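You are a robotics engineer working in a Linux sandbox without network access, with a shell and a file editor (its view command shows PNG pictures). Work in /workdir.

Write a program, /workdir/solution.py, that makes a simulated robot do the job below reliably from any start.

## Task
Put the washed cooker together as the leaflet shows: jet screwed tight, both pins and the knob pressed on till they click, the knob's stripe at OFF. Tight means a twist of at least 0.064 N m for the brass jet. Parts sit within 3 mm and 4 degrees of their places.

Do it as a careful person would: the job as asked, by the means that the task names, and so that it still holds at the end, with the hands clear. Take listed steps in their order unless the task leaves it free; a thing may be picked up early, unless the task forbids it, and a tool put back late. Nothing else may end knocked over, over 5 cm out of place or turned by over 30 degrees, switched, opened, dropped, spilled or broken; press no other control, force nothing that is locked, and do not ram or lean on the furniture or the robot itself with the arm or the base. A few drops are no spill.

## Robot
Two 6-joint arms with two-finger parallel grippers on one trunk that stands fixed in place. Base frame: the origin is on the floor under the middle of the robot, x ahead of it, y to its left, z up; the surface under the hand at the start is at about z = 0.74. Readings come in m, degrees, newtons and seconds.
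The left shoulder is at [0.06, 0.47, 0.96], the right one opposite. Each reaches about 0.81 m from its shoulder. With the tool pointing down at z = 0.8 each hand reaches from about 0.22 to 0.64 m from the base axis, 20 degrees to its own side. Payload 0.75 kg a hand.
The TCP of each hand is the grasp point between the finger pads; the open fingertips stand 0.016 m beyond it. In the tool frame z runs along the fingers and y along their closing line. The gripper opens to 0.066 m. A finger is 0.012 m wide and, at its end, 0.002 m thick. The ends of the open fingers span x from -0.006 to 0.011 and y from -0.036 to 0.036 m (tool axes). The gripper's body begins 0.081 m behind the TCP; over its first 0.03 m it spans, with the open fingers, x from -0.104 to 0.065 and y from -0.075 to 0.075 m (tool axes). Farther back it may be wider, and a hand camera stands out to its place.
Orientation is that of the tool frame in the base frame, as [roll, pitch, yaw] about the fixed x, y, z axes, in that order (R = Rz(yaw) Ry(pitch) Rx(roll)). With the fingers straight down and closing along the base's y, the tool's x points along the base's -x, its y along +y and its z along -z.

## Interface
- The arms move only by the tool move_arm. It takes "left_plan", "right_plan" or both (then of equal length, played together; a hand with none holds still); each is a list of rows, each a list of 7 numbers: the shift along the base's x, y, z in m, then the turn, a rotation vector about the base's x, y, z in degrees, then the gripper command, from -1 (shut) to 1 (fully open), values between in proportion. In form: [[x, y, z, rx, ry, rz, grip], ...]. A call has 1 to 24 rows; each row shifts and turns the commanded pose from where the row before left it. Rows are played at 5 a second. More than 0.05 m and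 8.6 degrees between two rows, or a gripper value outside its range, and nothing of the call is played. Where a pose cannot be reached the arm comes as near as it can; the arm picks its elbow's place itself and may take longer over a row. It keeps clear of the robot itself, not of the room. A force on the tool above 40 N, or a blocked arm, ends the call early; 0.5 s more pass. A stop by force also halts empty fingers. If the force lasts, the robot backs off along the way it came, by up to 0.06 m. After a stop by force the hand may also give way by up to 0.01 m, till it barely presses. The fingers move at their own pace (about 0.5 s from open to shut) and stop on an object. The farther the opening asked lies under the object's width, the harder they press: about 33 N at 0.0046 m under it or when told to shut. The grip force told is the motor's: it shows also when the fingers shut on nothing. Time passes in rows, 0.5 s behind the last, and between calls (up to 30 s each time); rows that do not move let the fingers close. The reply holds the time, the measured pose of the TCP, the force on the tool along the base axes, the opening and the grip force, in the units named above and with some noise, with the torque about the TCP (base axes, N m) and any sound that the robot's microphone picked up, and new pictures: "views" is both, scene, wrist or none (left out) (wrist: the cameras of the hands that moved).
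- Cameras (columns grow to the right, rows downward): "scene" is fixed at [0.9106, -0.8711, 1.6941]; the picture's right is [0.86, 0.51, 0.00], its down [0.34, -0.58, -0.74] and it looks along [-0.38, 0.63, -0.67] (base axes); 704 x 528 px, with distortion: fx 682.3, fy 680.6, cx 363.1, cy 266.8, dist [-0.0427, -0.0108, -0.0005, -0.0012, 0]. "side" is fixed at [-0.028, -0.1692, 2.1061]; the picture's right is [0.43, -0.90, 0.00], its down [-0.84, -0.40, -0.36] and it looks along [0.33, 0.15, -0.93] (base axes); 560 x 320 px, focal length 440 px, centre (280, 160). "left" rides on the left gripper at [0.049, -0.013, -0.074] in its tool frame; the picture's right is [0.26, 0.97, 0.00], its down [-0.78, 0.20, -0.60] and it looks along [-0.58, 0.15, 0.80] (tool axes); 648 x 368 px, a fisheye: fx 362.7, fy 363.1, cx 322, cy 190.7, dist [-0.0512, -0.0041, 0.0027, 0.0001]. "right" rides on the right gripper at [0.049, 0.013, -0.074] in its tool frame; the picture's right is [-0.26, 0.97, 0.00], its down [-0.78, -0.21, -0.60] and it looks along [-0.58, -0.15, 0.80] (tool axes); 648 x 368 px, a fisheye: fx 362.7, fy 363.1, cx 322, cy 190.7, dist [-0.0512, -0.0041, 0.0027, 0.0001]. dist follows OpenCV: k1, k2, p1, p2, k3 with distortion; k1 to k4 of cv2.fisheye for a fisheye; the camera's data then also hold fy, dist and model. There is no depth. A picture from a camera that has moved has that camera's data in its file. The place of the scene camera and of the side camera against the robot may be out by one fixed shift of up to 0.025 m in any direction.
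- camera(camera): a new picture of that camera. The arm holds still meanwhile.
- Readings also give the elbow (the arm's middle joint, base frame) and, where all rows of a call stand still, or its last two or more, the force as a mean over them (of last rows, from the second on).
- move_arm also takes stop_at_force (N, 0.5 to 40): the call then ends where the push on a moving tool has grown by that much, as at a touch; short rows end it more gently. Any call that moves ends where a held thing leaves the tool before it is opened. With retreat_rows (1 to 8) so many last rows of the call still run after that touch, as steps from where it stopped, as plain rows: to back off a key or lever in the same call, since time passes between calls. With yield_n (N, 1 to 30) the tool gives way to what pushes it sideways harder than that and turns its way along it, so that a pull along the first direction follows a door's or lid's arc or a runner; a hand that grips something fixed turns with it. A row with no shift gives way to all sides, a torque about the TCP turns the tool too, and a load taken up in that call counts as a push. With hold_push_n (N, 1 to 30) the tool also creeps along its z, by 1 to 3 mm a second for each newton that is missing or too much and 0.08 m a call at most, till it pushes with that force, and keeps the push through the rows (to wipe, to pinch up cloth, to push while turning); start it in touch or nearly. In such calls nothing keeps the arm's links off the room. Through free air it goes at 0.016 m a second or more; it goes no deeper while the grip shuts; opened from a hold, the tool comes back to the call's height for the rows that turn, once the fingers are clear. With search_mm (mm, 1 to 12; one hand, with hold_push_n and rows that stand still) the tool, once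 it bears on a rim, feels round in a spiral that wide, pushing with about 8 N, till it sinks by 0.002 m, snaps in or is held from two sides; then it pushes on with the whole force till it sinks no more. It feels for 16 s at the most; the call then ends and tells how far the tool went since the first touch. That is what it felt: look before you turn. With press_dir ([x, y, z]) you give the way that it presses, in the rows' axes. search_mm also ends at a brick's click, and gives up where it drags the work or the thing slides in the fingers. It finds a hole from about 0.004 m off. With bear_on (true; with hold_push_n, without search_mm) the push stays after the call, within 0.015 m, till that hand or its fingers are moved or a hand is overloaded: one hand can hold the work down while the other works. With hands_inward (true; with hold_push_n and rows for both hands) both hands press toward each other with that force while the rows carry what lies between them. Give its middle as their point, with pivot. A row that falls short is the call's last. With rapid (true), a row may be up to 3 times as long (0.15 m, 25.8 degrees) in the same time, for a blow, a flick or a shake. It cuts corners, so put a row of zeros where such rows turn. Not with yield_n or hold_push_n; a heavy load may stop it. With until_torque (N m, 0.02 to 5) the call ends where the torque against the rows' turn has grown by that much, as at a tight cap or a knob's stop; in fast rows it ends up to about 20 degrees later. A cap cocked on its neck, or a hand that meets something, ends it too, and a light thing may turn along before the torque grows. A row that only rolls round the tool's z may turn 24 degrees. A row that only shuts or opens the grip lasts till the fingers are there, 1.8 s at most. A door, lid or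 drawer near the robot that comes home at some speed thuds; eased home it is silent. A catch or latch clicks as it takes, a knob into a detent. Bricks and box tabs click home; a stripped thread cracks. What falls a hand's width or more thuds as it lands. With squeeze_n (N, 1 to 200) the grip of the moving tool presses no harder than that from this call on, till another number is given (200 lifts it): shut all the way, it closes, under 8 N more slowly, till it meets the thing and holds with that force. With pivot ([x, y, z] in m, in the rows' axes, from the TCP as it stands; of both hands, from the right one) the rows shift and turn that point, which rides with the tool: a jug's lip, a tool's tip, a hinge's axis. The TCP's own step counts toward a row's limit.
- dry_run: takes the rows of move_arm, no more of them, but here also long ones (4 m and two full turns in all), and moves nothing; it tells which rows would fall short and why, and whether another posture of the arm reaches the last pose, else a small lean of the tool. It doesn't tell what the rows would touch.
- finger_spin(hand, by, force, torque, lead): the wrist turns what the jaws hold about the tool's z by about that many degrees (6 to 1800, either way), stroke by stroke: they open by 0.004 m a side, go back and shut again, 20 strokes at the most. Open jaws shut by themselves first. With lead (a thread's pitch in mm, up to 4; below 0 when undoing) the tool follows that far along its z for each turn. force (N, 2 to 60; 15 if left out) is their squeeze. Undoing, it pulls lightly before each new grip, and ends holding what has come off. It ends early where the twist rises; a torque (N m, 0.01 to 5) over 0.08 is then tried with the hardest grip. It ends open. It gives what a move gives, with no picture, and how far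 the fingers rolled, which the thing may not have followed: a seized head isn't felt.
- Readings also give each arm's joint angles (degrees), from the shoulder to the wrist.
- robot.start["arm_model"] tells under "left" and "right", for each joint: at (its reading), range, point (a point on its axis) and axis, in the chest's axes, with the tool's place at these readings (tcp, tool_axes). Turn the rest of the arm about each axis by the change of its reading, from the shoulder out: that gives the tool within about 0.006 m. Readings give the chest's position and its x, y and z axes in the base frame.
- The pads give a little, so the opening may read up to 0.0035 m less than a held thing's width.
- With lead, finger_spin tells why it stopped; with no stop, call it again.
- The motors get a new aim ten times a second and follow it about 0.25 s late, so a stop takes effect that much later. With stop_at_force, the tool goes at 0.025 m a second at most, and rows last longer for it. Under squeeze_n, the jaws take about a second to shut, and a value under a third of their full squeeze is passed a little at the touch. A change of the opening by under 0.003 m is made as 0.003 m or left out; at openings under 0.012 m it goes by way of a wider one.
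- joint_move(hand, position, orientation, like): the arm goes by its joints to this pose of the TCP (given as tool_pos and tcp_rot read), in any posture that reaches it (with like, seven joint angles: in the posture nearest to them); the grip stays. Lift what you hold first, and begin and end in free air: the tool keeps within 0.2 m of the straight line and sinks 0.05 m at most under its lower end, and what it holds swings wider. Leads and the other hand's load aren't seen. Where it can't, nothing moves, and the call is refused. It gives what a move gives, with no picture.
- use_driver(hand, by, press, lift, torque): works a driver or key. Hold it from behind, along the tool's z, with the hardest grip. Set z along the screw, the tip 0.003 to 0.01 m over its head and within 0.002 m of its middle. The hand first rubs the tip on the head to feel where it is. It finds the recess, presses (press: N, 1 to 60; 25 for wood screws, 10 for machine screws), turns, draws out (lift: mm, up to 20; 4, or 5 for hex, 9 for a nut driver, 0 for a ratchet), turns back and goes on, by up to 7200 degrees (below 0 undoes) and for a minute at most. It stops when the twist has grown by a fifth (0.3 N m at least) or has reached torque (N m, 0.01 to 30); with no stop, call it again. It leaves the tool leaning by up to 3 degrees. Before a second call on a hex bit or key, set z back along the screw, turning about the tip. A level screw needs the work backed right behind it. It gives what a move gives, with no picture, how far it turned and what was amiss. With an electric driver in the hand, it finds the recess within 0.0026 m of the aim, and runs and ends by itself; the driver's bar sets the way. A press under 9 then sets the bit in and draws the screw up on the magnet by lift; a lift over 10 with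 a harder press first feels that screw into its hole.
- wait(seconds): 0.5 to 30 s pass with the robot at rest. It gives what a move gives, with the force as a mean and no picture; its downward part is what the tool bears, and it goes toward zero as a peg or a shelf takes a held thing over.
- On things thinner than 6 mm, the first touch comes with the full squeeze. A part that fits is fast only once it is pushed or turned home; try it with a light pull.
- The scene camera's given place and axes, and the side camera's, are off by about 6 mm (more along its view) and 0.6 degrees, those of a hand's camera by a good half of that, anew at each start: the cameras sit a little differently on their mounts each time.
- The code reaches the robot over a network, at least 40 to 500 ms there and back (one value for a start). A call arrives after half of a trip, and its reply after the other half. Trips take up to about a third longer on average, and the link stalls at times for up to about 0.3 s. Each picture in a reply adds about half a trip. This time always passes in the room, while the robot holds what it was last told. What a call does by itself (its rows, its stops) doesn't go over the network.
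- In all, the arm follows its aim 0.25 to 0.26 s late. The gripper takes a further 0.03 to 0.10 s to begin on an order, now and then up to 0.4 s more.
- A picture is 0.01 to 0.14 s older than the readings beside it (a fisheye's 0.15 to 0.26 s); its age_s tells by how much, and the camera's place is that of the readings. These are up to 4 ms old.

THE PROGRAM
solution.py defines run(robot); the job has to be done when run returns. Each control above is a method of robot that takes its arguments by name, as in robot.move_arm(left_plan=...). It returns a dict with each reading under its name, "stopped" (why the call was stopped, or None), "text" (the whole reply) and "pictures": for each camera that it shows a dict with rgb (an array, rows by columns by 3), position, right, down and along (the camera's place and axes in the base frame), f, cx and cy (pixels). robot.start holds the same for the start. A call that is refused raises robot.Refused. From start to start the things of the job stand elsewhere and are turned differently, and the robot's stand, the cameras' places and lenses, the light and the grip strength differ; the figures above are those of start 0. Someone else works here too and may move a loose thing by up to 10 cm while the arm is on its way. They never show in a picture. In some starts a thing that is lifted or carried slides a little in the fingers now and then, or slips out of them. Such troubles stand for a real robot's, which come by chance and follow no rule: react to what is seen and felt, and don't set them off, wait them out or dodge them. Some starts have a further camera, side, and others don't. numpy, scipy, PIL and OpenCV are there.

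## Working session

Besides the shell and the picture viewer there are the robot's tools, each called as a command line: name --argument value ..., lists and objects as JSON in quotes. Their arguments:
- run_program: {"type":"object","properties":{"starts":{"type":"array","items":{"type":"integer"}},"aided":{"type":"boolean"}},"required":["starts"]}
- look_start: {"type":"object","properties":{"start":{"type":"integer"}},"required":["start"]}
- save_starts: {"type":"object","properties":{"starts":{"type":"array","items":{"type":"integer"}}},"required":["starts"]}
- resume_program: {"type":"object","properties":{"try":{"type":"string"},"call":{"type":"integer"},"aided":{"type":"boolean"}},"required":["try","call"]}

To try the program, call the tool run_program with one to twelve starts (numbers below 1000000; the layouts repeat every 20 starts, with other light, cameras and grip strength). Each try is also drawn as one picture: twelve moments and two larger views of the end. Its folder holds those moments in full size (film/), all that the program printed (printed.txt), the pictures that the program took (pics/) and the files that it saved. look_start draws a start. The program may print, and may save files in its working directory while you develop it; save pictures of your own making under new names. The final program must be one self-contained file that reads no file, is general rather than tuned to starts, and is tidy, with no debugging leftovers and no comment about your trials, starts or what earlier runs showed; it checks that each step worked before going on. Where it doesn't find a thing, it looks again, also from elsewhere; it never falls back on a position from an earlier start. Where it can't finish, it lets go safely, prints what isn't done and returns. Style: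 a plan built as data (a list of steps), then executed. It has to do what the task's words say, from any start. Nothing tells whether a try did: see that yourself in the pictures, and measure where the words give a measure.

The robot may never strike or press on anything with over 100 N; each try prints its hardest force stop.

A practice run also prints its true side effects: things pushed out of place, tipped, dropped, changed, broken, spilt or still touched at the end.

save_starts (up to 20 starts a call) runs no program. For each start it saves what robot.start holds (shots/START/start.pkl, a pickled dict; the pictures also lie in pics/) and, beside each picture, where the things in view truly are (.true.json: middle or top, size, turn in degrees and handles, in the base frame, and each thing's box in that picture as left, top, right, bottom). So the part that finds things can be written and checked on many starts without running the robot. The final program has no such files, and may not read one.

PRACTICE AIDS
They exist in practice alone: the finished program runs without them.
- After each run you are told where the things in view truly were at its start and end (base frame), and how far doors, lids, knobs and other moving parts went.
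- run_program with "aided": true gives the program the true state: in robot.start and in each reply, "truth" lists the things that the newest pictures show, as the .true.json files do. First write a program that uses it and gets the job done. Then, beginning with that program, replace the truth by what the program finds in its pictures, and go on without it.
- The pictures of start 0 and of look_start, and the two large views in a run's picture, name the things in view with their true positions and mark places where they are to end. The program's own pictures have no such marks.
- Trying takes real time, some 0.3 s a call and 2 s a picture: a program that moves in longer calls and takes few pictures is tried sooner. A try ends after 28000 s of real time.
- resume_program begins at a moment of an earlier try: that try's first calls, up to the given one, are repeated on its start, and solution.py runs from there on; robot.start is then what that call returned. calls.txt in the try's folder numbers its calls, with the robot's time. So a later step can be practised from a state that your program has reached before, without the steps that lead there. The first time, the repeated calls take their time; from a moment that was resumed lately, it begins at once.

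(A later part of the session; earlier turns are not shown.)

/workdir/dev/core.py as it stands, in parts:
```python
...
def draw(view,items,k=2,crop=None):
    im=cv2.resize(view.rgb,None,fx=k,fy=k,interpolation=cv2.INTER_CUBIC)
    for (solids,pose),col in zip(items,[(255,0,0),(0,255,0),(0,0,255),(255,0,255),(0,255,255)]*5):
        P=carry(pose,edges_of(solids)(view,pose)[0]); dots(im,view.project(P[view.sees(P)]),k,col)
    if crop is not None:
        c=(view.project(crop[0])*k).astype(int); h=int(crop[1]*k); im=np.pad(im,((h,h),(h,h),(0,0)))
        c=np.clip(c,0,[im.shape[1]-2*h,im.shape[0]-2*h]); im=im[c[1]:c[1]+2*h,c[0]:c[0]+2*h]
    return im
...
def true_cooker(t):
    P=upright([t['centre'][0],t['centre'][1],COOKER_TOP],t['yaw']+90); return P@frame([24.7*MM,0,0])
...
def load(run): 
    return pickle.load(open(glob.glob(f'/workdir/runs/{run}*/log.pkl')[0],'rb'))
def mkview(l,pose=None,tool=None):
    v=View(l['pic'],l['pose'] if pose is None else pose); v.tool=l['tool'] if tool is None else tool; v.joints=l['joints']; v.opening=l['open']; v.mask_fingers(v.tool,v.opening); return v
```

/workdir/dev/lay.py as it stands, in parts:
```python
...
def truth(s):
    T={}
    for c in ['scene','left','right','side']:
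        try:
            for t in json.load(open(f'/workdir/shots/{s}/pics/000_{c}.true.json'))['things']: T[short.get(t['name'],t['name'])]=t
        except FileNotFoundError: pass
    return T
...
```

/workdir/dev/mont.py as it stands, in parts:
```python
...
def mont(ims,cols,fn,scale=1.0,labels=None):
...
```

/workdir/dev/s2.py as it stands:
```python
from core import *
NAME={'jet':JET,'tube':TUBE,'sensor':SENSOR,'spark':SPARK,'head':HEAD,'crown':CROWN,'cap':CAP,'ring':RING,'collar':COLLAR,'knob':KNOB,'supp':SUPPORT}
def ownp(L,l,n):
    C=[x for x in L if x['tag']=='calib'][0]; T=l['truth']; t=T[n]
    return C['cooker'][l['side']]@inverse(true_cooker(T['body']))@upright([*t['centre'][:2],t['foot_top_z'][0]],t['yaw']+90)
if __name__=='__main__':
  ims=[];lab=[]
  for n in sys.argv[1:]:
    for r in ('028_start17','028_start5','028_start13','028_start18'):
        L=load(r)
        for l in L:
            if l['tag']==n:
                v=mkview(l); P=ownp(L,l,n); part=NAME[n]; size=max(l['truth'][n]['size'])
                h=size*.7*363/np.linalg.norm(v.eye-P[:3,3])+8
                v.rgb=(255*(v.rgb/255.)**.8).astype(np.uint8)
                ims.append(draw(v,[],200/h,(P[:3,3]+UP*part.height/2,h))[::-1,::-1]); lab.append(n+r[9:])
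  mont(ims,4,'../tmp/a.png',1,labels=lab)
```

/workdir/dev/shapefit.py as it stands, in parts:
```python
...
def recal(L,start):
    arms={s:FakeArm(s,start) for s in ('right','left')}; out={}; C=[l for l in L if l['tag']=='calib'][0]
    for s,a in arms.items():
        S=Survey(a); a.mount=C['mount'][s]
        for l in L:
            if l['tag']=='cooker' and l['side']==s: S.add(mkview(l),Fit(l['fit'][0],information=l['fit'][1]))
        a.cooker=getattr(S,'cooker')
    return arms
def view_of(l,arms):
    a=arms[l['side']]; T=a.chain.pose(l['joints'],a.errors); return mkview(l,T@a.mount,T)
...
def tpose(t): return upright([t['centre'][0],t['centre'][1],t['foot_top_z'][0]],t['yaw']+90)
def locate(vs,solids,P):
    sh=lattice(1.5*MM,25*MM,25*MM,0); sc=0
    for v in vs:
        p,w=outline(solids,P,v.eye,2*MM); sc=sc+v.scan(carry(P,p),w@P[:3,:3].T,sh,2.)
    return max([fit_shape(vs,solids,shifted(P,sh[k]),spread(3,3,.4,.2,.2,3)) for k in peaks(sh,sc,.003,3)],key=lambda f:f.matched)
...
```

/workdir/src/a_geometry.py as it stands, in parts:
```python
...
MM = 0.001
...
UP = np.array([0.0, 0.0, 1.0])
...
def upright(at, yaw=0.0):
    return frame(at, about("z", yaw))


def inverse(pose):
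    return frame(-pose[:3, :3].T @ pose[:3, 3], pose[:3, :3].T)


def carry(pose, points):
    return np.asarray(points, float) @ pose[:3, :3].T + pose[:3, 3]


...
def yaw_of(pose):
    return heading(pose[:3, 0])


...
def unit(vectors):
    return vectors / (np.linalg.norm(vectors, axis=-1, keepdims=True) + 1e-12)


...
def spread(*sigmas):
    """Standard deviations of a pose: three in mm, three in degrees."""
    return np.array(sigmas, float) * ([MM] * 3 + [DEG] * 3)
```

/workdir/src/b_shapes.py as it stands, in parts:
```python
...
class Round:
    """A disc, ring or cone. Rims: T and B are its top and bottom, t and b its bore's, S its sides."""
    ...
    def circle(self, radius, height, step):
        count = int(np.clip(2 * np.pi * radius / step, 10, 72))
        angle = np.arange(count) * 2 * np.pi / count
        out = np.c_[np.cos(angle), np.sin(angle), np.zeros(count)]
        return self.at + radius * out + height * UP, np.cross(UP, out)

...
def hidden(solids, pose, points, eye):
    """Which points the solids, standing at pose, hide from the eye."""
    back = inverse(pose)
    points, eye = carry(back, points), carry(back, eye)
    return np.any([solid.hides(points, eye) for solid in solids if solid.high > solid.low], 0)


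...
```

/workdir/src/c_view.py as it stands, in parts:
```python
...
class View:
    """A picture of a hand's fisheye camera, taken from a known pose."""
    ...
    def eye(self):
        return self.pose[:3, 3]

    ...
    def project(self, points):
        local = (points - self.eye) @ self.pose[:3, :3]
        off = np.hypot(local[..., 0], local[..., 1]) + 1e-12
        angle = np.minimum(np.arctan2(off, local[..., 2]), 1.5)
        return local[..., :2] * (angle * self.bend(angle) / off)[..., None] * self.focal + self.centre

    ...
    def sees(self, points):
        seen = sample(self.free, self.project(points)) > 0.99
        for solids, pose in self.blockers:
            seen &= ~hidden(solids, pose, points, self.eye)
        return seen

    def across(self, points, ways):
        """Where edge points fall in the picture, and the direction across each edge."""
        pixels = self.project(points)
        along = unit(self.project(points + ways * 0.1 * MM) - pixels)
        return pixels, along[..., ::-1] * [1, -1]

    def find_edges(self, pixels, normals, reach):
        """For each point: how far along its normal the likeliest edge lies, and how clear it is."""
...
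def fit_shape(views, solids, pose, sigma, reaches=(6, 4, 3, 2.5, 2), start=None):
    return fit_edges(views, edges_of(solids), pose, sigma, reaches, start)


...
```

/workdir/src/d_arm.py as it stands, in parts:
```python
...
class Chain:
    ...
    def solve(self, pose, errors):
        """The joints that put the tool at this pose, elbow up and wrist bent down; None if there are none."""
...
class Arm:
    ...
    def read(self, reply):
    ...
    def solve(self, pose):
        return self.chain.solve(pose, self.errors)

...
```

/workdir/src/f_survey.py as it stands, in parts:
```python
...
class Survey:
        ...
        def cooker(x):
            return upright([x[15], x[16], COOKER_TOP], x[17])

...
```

View /workdir/tmp/a.png

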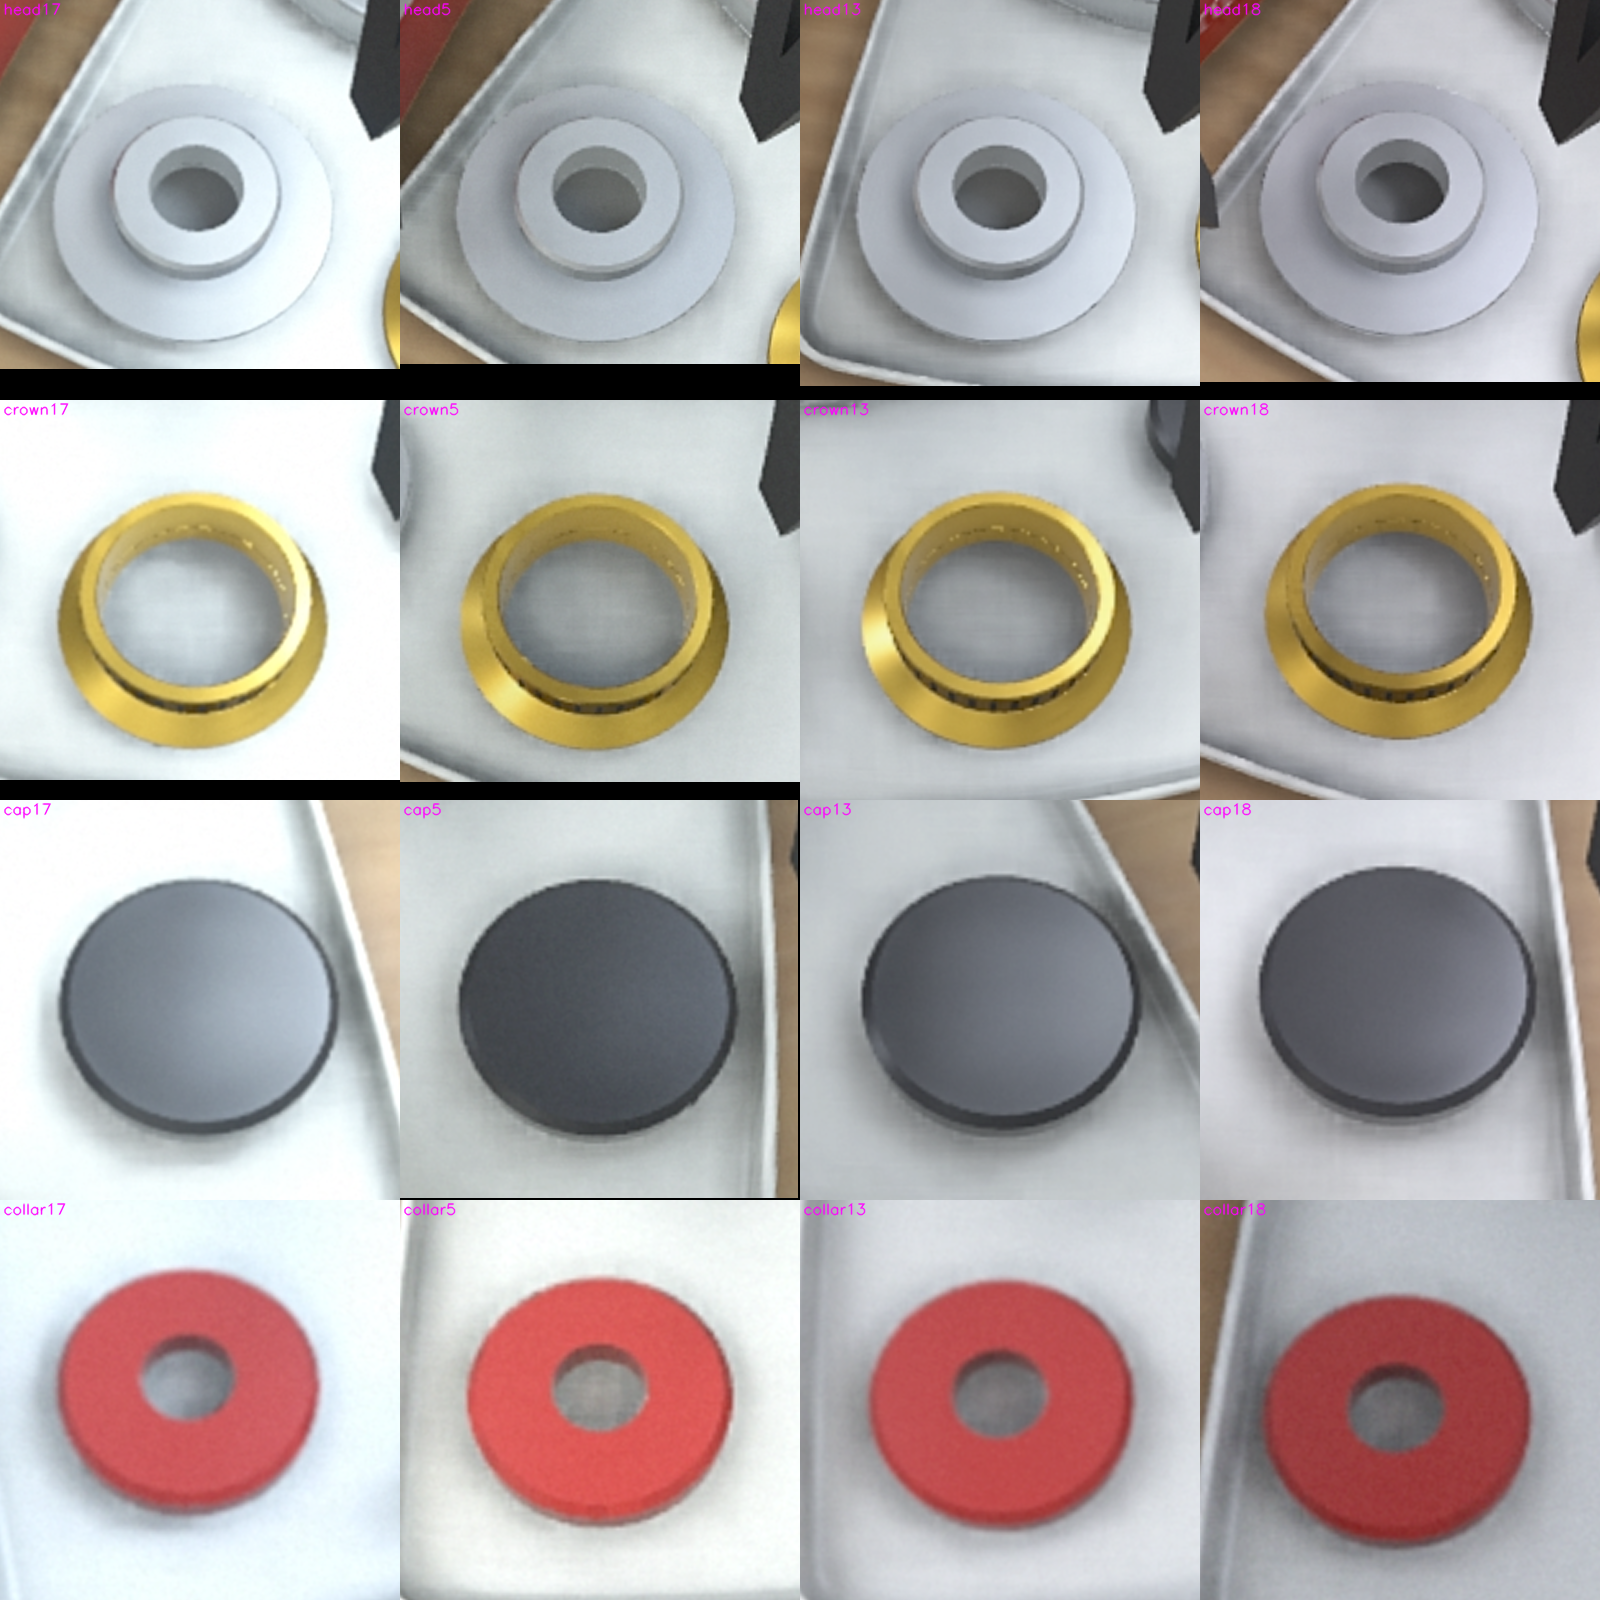

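```bash
cd /workdir/dev; cat > rimfit.py <<'E'
from shapefit import *
from s2 import ownp,NAME
import functools
@functools.cache
def LL(r): return load(r)
def groups(n):
    """lists of views with a start pose"""
    out=[]; L=LL('012'); T=truth(0)
    global ARMS
    if 'ARMS' not in globals(): ARMS=recal(L,0)
    vs=[view_of(l,ARMS) for l in L if l['tag']==n]; a=ARMS[NAME[n].side]
    P=a.cooker@inverse(true_cooker(T['body']))@tpose(T[n]); out.append((vs,upright([*P[:2,3],T[n]['foot_top_z'][0]],yaw_of(P))))
    for r in ('028_start17','028_start5','028_start13','028_start18'):
        L=LL(r)
        for l in L:
            if l['tag']==n and l['truth'][n]['tilt']<5: P=ownp(L,l,n); out.append(([mkview(l)],upright([*P[:2,3],l['truth'][n]['foot_top_z'][0]],yaw_of(P))))
    for r in ('021','022','024','025','026','027'):
        ls=[l for l in LL(r) if l['tag']==n and 'at' in l]
        if ls and ls[0]['at'][2,3]<.76: out.append(([mkview(l) for l in ls[:2]],upright(ls[1]['at'][:3,3],yaw_of(ls[1]['at']))))
    return out
def rimfit(n,solids,show=True):
    items=[]; ims=[]
    for vs,P in groups(n):
        P=locate(vs,solids,P).pose; P=fit_shape(vs,solids,upright(P[:3,3],yaw_of(P)),spread(2,2,1,.1,.1,2),(3,2,2)).pose
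        for v in vs:
            f=fit_shape([v],solids,P,spread(.6,.6,.4,.1,.1,.5),(3,2,2)); items.append((v,f.pose,f.share))
    print(n,'views',len(items),'share',np.round([i[2] for i in items],2))
    for si,s in enumerate(solids):
        if not isinstance(s,Round): continue
        for key,(r,z) in dict(T=(s.top,s.high),B=(s.radius,s.low),t=(s.bore,s.high),b=(s.bore,s.low)).items():
            if key not in s.rims or not r: continue
            A=[];b=[];w=[]
            for v,P,sh in items:
                if sh<.35: continue
                p,ways=s.circle(r,z,1*MM); ok=~hidden(solids,np.eye(4),p,carry(inverse(P),v.eye)); out=unit((p-s.at)*[1,1,0])@P[:3,:3].T
                p=carry(P,p); ok&=v.sees(p)
                if not ok.any(): continue
                px,nm=v.across(p[ok],ways[ok]@P[:3,:3].T); o,wt=v.find_edges(px,nm,2.5)
                A.append(np.stack([((v.project(p[ok]+d*.1*MM)-px)*nm).sum(1)*10 for d in (out[ok],UP)],1)); b.append(o); w.append(wt)
            if not A: continue
            A=np.vstack(A);b=np.concatenate(b);w=np.concatenate(w); x=np.zeros(2)
            for sc in (2,1,.7,.5,.5):
                m=b-A@x; t=w/(1+(m/sc)**2); x=np.linalg.solve(A.T@(A*t[:,None])+np.eye(2),A.T@(t*b))
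            m=b-A@x; print(f'  {si}{key} r {r*1e3:.1f}->{r*1e3+x[0]:.2f} z {z*1e3:.1f}->{z*1e3+x[1]:.2f} n {len(b)} w {w.mean():.2f} match {(w*np.exp(-m**2/2)).mean():.2f} mad {np.median(abs(m[w>.3])):.2f}')
    for v,P,sh in items[:12]:
        v=View(v.picture,v.pose); v.rgb=(255*(v.rgb/v.rgb.max())**.7).astype(np.uint8); h=max(truth(0)[n]['size'])*.62*363/np.linalg.norm(v.eye-P[:3,3])+4
        ims.append(draw(v,[(solids,P)],150/h,(carry(P,[0,0,NAME[n].height/2]),h))[::-1,::-1])
    return ims[:6]
if __name__=='__main__':
    M={}; exec(open('models.py').read()); ims=[]
    for n in sys.argv[1:]: ims+=rimfit(n,M.get(n,NAME[n].solids))
    mont(ims,6,'../tmp/a.png',1)
E
cat > models.py <<'E'
M['head']=[Round(0,7,33,bore=13,rims=''),Round(7,10.3,42.1,bore=17,rims='T'),Round(10.3,14,23.5,bore=17,rims='B'),Round(14,21.8,23.5,bore=13,rims='Tb'),Round(21.8,23,23.5,top=22.3,bore=13,rims='Tt')]
M['crown']=[Round(0,1,37,bore=24.2,rims='T'),Round(1,7,37,bore=24.2,top=28,rims='Tt'),Round(7,19.5,28,bore=24.2,rims='TS'),Round(19.5,21,28,top=26.5,bore=24.2,rims='t')]
M['cap']=[Round(0,6,20,rims=''),Round(6,12.5,29.5,rims='TB'),Round(12.5,14.5,29.5,top=27.5,rims='T')]
M['collar']=[Round(0,3,25,bore=11,rims='B'),Round(3,7,25,bore=9,rims='Tb'),Round(7,9,25,top=23,bore=9,rims='Tt')]
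E
time python3 rimfit.py head crown cap collar tube ring
```

```text
head views 9 share [0.7 0.6 0.6 0.7 0.6 0.7 0.7 0.7 0.6]
  1T r 42.1->41.75 z 10.3->10.61 n 591 w 0.74 match 0.58 mad 0.56
  2B r 23.5->23.75 z 10.3->10.87 n 292 w 0.86 match 0.73 mad 0.30
  3T r 23.5->23.66 z 21.8->21.01 n 629 w 0.92 match 0.70 mad 0.45
  3b r 13.0->12.50 z 14.0->13.87 n 331 w 0.37 match 0.17 mad 1.41
  4T r 22.3->22.45 z 23.0->23.13 n 648 w 0.92 match 0.87 mad 0.20
  4t r 13.0->12.93 z 23.0->23.32 n 648 w 1.00 match 0.90 mad 0.28
crown views 9 share [0.5 0.6 0.5 0.7 0.6 0.7 0.7 0.7 0.6]
  0T r 37.0->36.52 z 1.0->1.49 n 468 w 0.98 match 0.73 mad 0.49
  1T r 28.0->28.12 z 7.0->7.90 n 259 w 0.98 match 0.83 mad 0.38
  1t r 24.2->24.02 z 7.0->7.25 n 372 w 0.63 match 0.31 mad 1.23
  2T r 28.0->28.26 z 19.5->19.81 n 616 w 0.91 match 0.69 mad 0.39
  3t r 24.2->24.32 z 21.0->20.83 n 648 w 0.91 match 0.72 mad 0.41
cap views 11 share [0.8 0.7 0.7 0.8 0.7 0.8 0.8 0.8 0.  0.8 0.6]
  1T r 29.5->29.58 z 12.5->12.36 n 678 w 0.97 match 0.91 mad 0.22
  1B r 29.5->29.33 z 6.0->5.48 n 305 w 0.96 match 0.58 mad 0.93
  2T r 27.5->27.44 z 14.5->14.91 n 720 w 0.91 match 0.70 mad 0.46
collar views 9 share [0.7 0.8 0.6 0.7 0.8 0.7 0.7 0.7 0.7]
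  0B r 25.0->24.73 z 0.0->-0.04 n 282 w 0.99 match 0.84 mad 0.37
  1T r 25.0->25.00 z 7.0->6.78 n 634 w 0.99 match 0.89 mad 0.21
  1b r 9.0->9.05 z 3.0->1.93 n 271 w 0.93 match 0.72 mad 0.37
  2T r 23.0->23.30 z 9.0->9.59 n 648 w 0.81 match 0.61 mad 0.38
  2t r 9.0->8.82 z 9.0->9.07 n 504 w 1.00 match 0.95 mad 0.16
tube views 6 share [0.6 0.7 0.6 0.8 0.7 0.6]
  0T r 12.5->12.34 z 33.6->33.74 n 432 w 0.83 match 0.69 mad 0.47
  0B r 12.5->12.73 z 0.0->0.28 n 229 w 0.66 match 0.58 mad 0.21
  0t r 9.6->9.50 z 33.6->33.47 n 360 w 1.00 match 0.85 mad 0.38
  0b r 9.6->9.62 z 0.0->0.15 n 55 w 1.00 match 0.84 mad 0.30
ring views 9 share [0.7 0.6 0.8 0.7 0.7 0.7 0.8 0.7 0.7]
  0T r 87.2->87.25 z 17.0->16.73 n 448 w 0.92 match 0.64 mad 0.50
  0B r 87.2->87.33 z 0.0->0.20 n 48 w 0.80 match 0.64 mad 0.33
  0t r 85.0->84.54 z 17.0->17.23 n 461 w 0.93 match 0.78 mad 0.24
  1T r 85.0->84.99 z 1.3->1.68 n 431 w 0.86 match 0.74 mad 0.31
  1t r 63.0->63.23 z 1.3->1.13 n 591 w 0.93 match 0.75 mad 0.32
real	0m16.454s
user	0m15.353s
sys	0m1.053s
```

View /workdir/tmp/a.png

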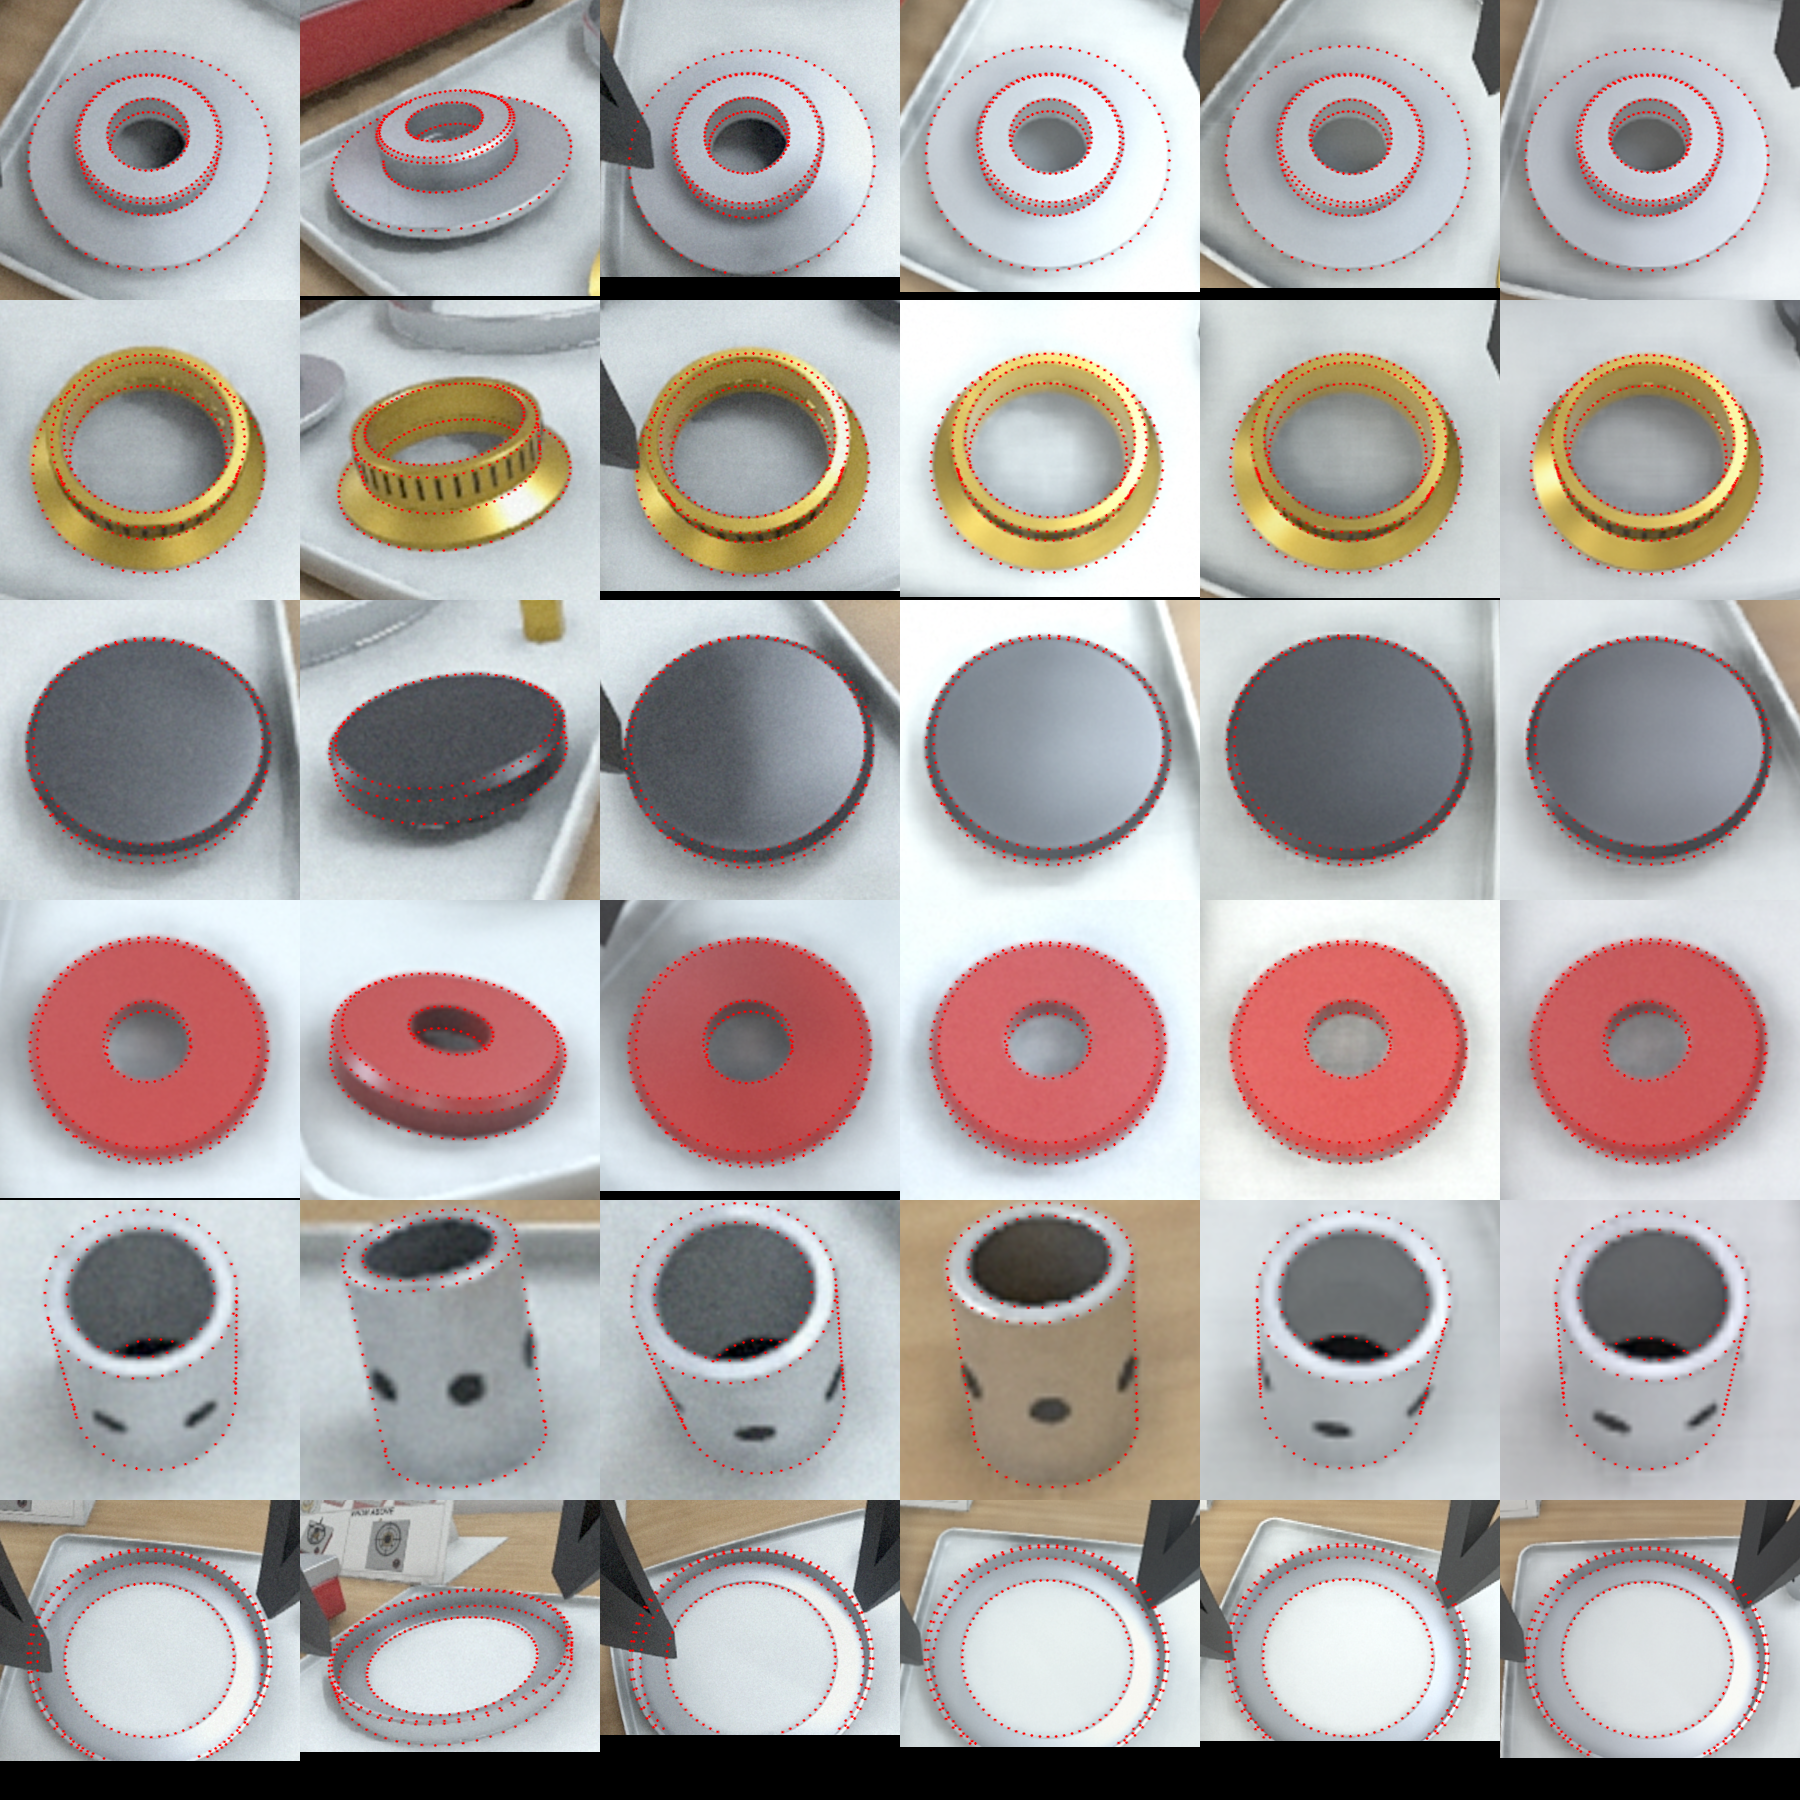

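```bash
cd /workdir/dev; cat > models.py <<'E'
M['head']=[Round(0,7,33,bore=13,rims=''),Round(7,10.6,41.8,bore=13,rims='Tt'),Round(10.6,21,23.7,bore=13,rims='TB'),Round(21,23.2,23.7,top=22.4,bore=13,rims='Tt')]
M['crown']=[Round(0,1.5,36.6,bore=24.2,rims='Tb'),Round(1.5,8,36.6,bore=24.2,top=28.1,rims='T'),Round(8,19.8,28.2,bore=24.2,rims='TS'),Round(19.8,21,28.2,top=26.5,bore=24.3,rims='t')]
M['cap']=[Round(0,6,20,rims=''),Round(6.5,12.4,29.5,rims='TB'),Round(12.4,15,29.5,top=27.4,rims='T')]
M['collar']=[Round(0,2,24.8,bore=11,rims='B'),Round(2,6.8,25,bore=9,rims='Tb'),Round(6.8,9.2,25,top=23.2,bore=8.9,rims='Tt')]
M['tube']=[Round(0,32.7,12.6,bore=9.5),Round(32.7,33.6,12.6,top=11.6,bore=9.5,rims='t')]; M['tube'][0].rims='TBbS'
E
python3 rimfit.py head crown cap collar tube;  python3 rimfit.py jet spark sensor knob supp
```

```text
head views 9 share [0.8 0.7 0.7 0.8 0.8 0.8 0.8 0.8 0.7]
  1T r 41.8->41.61 z 10.6->11.04 n 594 w 0.75 match 0.63 mad 0.40
  1t r 13.0->12.52 z 10.6->10.29 n 304 w 0.98 match 0.80 mad 0.35
  2T r 23.7->23.70 z 21.0->20.88 n 594 w 0.93 match 0.72 mad 0.40
  2B r 23.7->23.83 z 10.6->10.91 n 291 w 0.86 match 0.73 mad 0.26
  3T r 22.4->22.51 z 23.2->23.18 n 648 w 0.92 match 0.88 mad 0.16
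  3t r 13.0->12.95 z 23.2->23.36 n 648 w 1.00 match 0.94 mad 0.23
crown views 9 share [0.8 0.6 0.8 0.9 0.8 0.9 0.8 0.8 0.6]
  0T r 36.6->36.50 z 1.5->1.68 n 449 w 1.00 match 0.90 mad 0.32
  0b r 24.2->24.49 z 0.0->-0.01 n 350 w 0.95 match 0.86 mad 0.25
  1T r 28.1->28.09 z 8.0->7.19 n 257 w 0.98 match 0.81 mad 0.38
  2T r 28.2->28.28 z 19.8->19.82 n 648 w 0.97 match 0.85 mad 0.29
  3t r 24.3->24.35 z 21.0->20.41 n 648 w 0.94 match 0.76 mad 0.34
cap views 11 share [0.8 0.6 0.7 0.8 0.8 0.8 0.8 0.8 0.  0.8 0.6]
  1T r 29.5->29.53 z 12.4->12.35 n 667 w 0.97 match 0.90 mad 0.19
  1B r 29.5->29.32 z 6.5->6.06 n 308 w 0.94 match 0.57 mad 0.96
  2T r 27.4->27.42 z 15.0->15.13 n 720 w 0.92 match 0.72 mad 0.47
collar views 9 share [0.7 0.8 0.7 0.8 0.8 0.8 0.8 0.8 0.8]
  0B r 24.8->24.68 z 0.0->-0.18 n 264 w 0.99 match 0.87 mad 0.36
  1T r 25.0->24.98 z 6.8->6.70 n 621 w 0.99 match 0.88 mad 0.21
  1b r 9.0->9.02 z 2.0->1.94 n 254 w 0.91 match 0.73 mad 0.31
  2T r 23.2->23.31 z 9.2->9.54 n 648 w 0.87 match 0.64 mad 0.39
  2t r 8.9->8.82 z 9.2->9.04 n 495 w 1.00 match 0.95 mad 0.19
tube views 6 share [0.5 0.7 0.6 0.7 0.7 0.6]
  0T r 12.6->12.29 z 32.7->33.25 n 432 w 0.83 match 0.65 mad 0.59
  0B r 12.6->12.66 z 0.0->-0.11 n 228 w 0.66 match 0.59 mad 0.23
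  0b r 9.5->9.56 z 0.0->0.16 n 54 w 1.00 match 0.85 mad 0.27
  1t r 9.5->9.49 z 33.6->33.28 n 354 w 1.00 match 0.85 mad 0.42
jet views 7 share [0.8 0.7 0.8 0.8 0.8 0.8 0.8]
  1T r 4.0->3.76 z 20.0->19.98 n 175 w 0.96 match 0.86 mad 0.29
spark views 7 share [0.9 0.6 0.8 0.6 0.9 0.8 0.8]
  1T r 5.1->5.26 z 23.2->23.06 n 223 w 1.00 match 0.94 mad 0.20
  1B r 5.1->5.25 z 7.0->8.01 n 133 w 0.67 match 0.62 mad 0.20
sensor views 7 share [0.8 0.8 0.8 0.8 0.8 0.8 0.8]
  1T r 4.3->4.36 z 22.0->21.85 n 185 w 0.93 match 0.75 mad 0.32
  1B r 4.3->4.26 z 7.0->6.95 n 114 w 1.00 match 0.96 mad 0.15
knob views 9 share [0.7 0.7 0.7 0.7 0.8 0.8 0.8 0.7 0.7]
  0T r 18.8->18.86 z 10.0->9.80 n 555 w 0.98 match 0.87 mad 0.27
  0B r 18.8->18.72 z 0.0->-0.15 n 303 w 0.91 match 0.63 mad 0.48
supp views 9 share [0.7 0.7 0.7 0.7 0.8 0.7 0.8 0.7 0.7]
  0T r 94.5->94.40 z 10.0->10.26 n 382 w 0.98 match 0.92 mad 0.18
  0B r 94.5->94.34 z 0.0->0.08 n 5 w 0.71 match 0.57 mad 0.39
  0t r 89.7->88.82 z 10.0->10.64 n 424 w 0.71 match 0.53 mad 0.58
  0b r 89.7->89.35 z 0.0->1.32 n 413 w 0.99 match 0.88 mad 0.25
```

View /workdir/tmp/a.png

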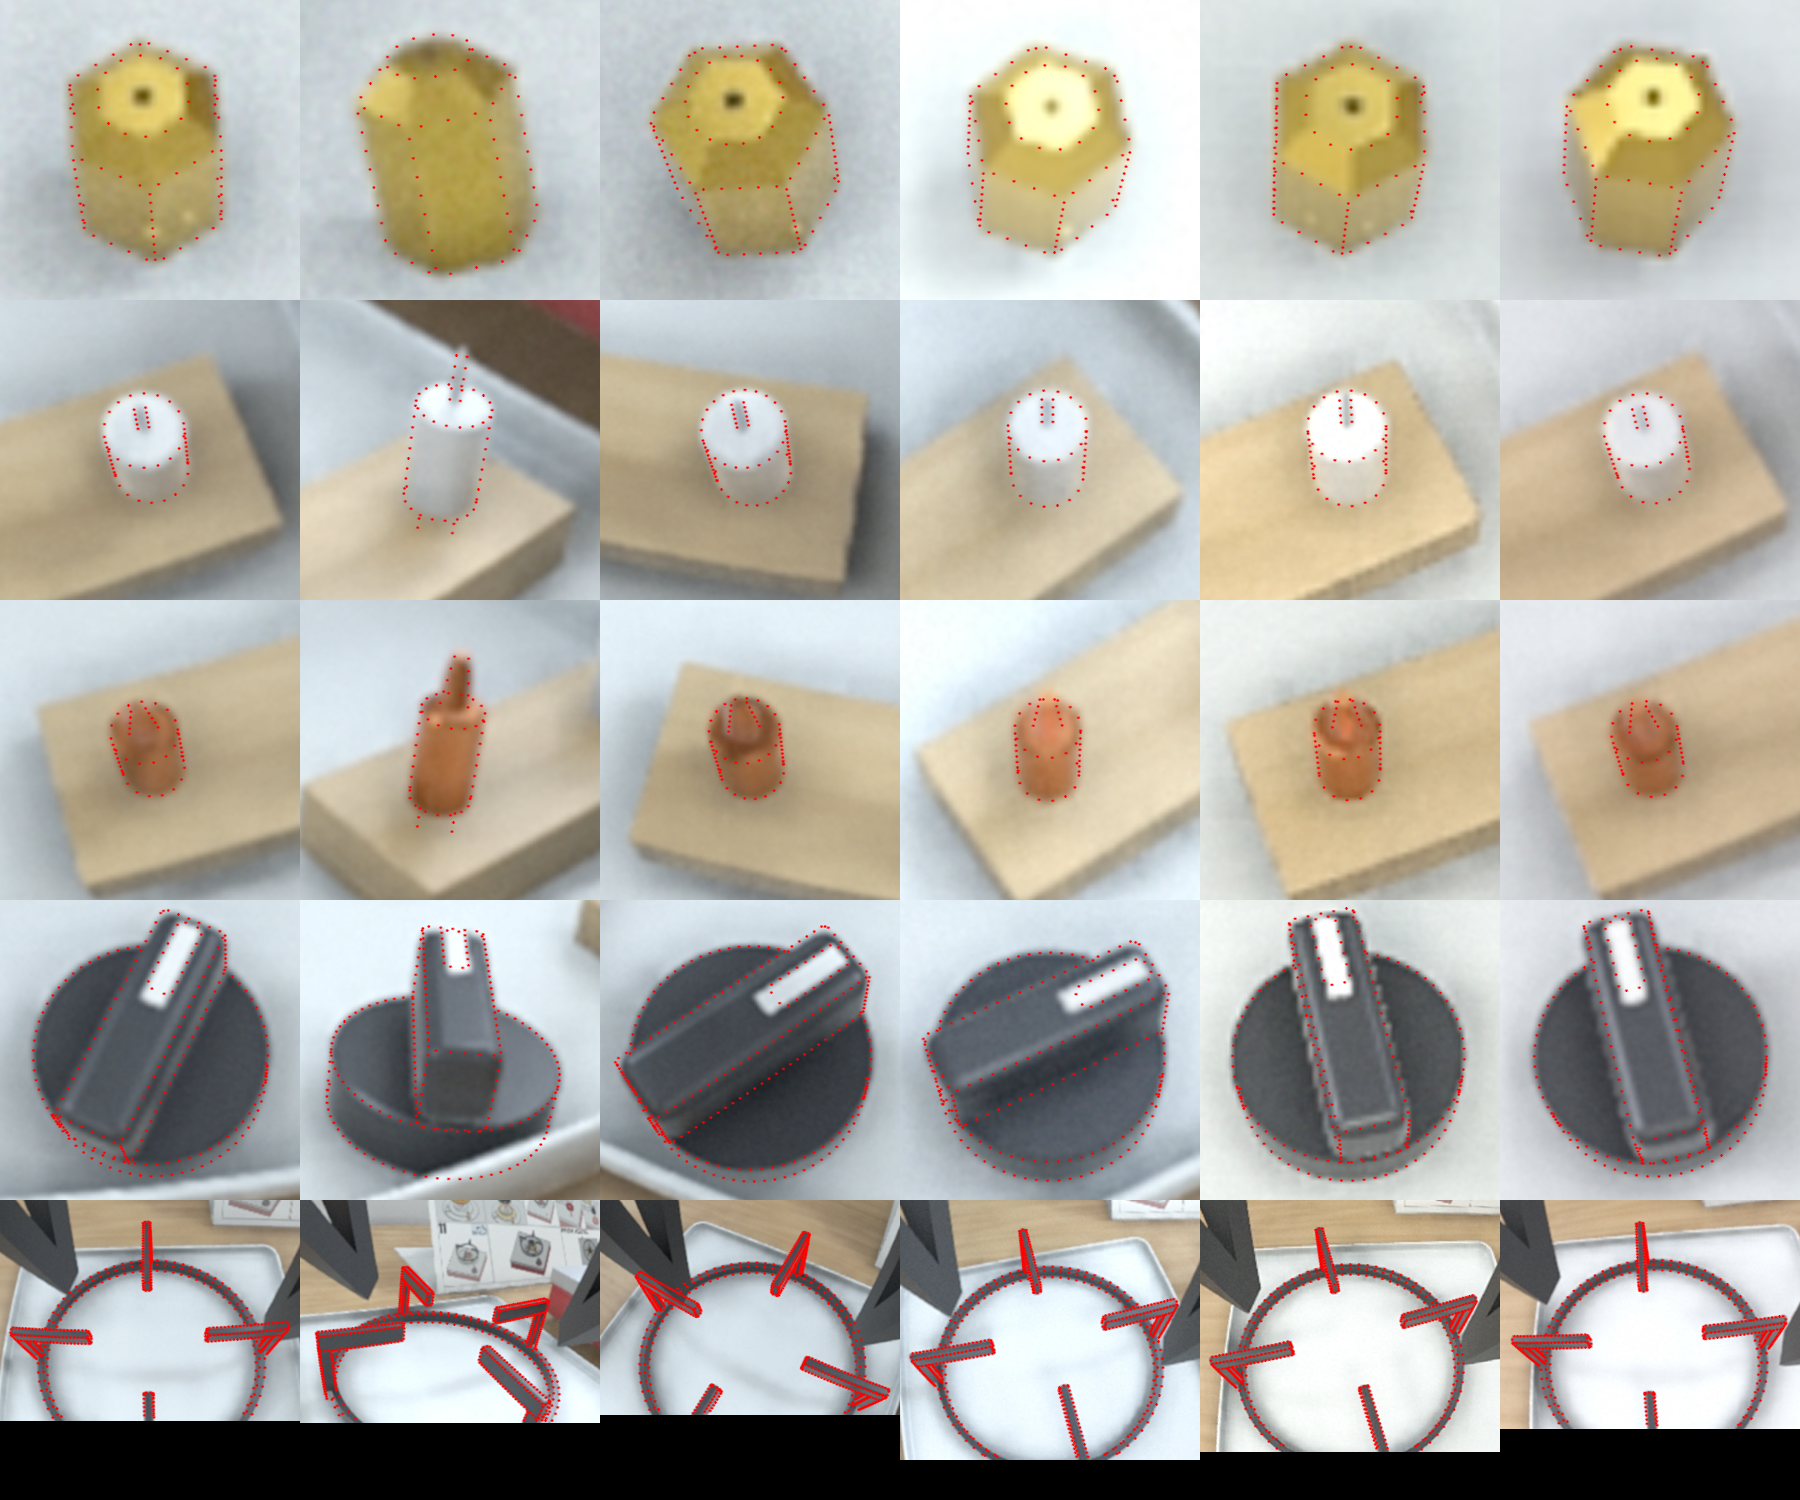

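```bash
cd /workdir/runs; for r in 017 018 019 020 021; do echo == $r; grep -n -E "jet|closed|lifted" ${r}_start0/log.txt | head -14 | cut -c1-220; done; tail -32 021_start0/log.txt | cut -c1-200
```

```text
== 017
== 018
== 019
3:  try 0 aim [0. 0.] foot [ 2.4 -1.3  8.3] jet truth in cooker [ 2.3  1.4 -2.5] top 18.5 yaw 265.0 tilt 4
4:  try 1 aim [0. 0.] foot [ 0.8 -0.8  7.4] jet truth in cooker [ 0.3  0.3 -3.5] top 17.5 yaw 265.0 tilt 3
5:  try 2 aim [-0.2  0.2] foot [ 0.5 -0.4  5.5] jet truth in cooker [ 0.3  0.3 -5.5] top 14.5 yaw 266.0 tilt 0
8:[ 0.5 -1.   5. ] jet truth in cooker [ 0.3  0.3 -5.5] top 14.5 yaw 211.0 tilt 0
10:jet truth in cooker [ 0.3  0.3 -5.5] top 14.5 yaw 211.0 tilt 0
12:[ 0.5 -2.6  5.8] jet truth in cooker [ 0.3  0.3 -5.5] top 14.5 yaw 212.0 tilt 0
13:  [114] closed miss [ 0.5  0.2  0.9 -0.1 -0.1  0.3] F [-13.2 -11.4   2.6] T [ 9. -7.  0.] open 13.9 9.1
14:jet truth in cooker [ 0.3  0.3 -5.5] top 14.5 yaw 212.0 tilt 0
16:[ 1.4 -1.7  5.1] jet truth in cooker [ 0.3  0.3 -5.5] top 14.5 yaw 170.0 tilt 0
18:jet truth in cooker [ 0.3  0.3 -5.5] top 14.5 yaw 170.0 tilt 0
20:[ 0.1 -1.5  5.3] jet truth in cooker [ 0.3  0.3 -5.5] top 14.5 yaw 170.0 tilt 0
21:  [121] closed miss [ 0.5  1.   0.8  0.2 -0.2  0.1] F [-9.4 -8.1  2.6] T [  8. -12.  -1.] open 12.5 10.2
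22:jet truth in cooker [ 0.3  0.3 -5.5] top 14.5 yaw 169.0 tilt 0
24:[ 1.6 -1.8  5.3] jet truth in cooker [ 0.3  0.3 -5.5] top 14.5 yaw 111.0 tilt 0
== 020
== 021
right_tool_pos: [0.5267, 0.0332, 0.8229]
right_tcp_rot: [-174.4, 41.6, -158.9]
right_contact_force: [-3.2, -8.4, -0.5]
right_torque: [0.16, -0.07, 0.07]
right_opening: 0.0119
right_finger_force: 32.7
right_joint angles: [54.6, 61.4, 0.0, 44.1, -37.3, 47.4, 54.7]
right_elbow: [0.229, -0.232, 1.0508]
right joints allow a turn about the tool's z of: [120.0, -230.0]
chest position: [0.0002, 0.0001, 0.9602]
chest axes: [[1.0, 0.0, -0.0002], [0.0, 1.0, -0.0001], [0.0002, 0.0001, 1.0]]
11 254 sq 33 back [ 1.5 -0.4 -0.3] open [13.3 13.2 12.2 11.6 11.8 11.8 12.  12.  11.8 11.6 11.3] T [ 3. -4.  5. 15. 18. 31. 29. 11. 17. 13.] turned [0.0, 2.0, 2.0, 2.0, 0.0, 0.0, 0.0, 0.0, 0.0, 0.0] l
t: 412.1
left_tool_pos: [0.3273, 0.4194, 0.9694]
left_tcp_rot: [175.1, -1.5, 168.0]
left_contact_force: [-0.8, -0.1, -0.3]
left_torque: [0.03, -0.02, 0.01]
left_opening: 0.0657
left_finger_force: 0.1
left_joint angles: [14.3, -12.4, 0.0, 121.4, -5.1, 72.9, 3.8]
left_elbow: [0.0541, 0.4711, 1.2659]
right_tool_pos: [0.5264, 0.0317, 0.8218]
right_tcp_rot: [-174.5, 41.7, -159.0]
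right_contact_force: [-2.3, -8.1, -1.3]
right_torque: [0.12, -0.12, 0.13]
right_opening: 0.0113
right_finger_force: 33.3
right_joint angles: [54.5, 61.0, 0.0, 45.0, -37.7, 46.8, 55.3]
right_elbow: [0.229, -0.2329, 1.0529]
right joints allow a turn about the tool's z of: [120.0, -230.0]
chest position: [0.0003, 0.0001, 0.9602]
chest axes: [[1.0, 0.0, -0.0002], [0.0, 1.0, -0.0001], [0.0002, 0.0001, 1.0]]
```

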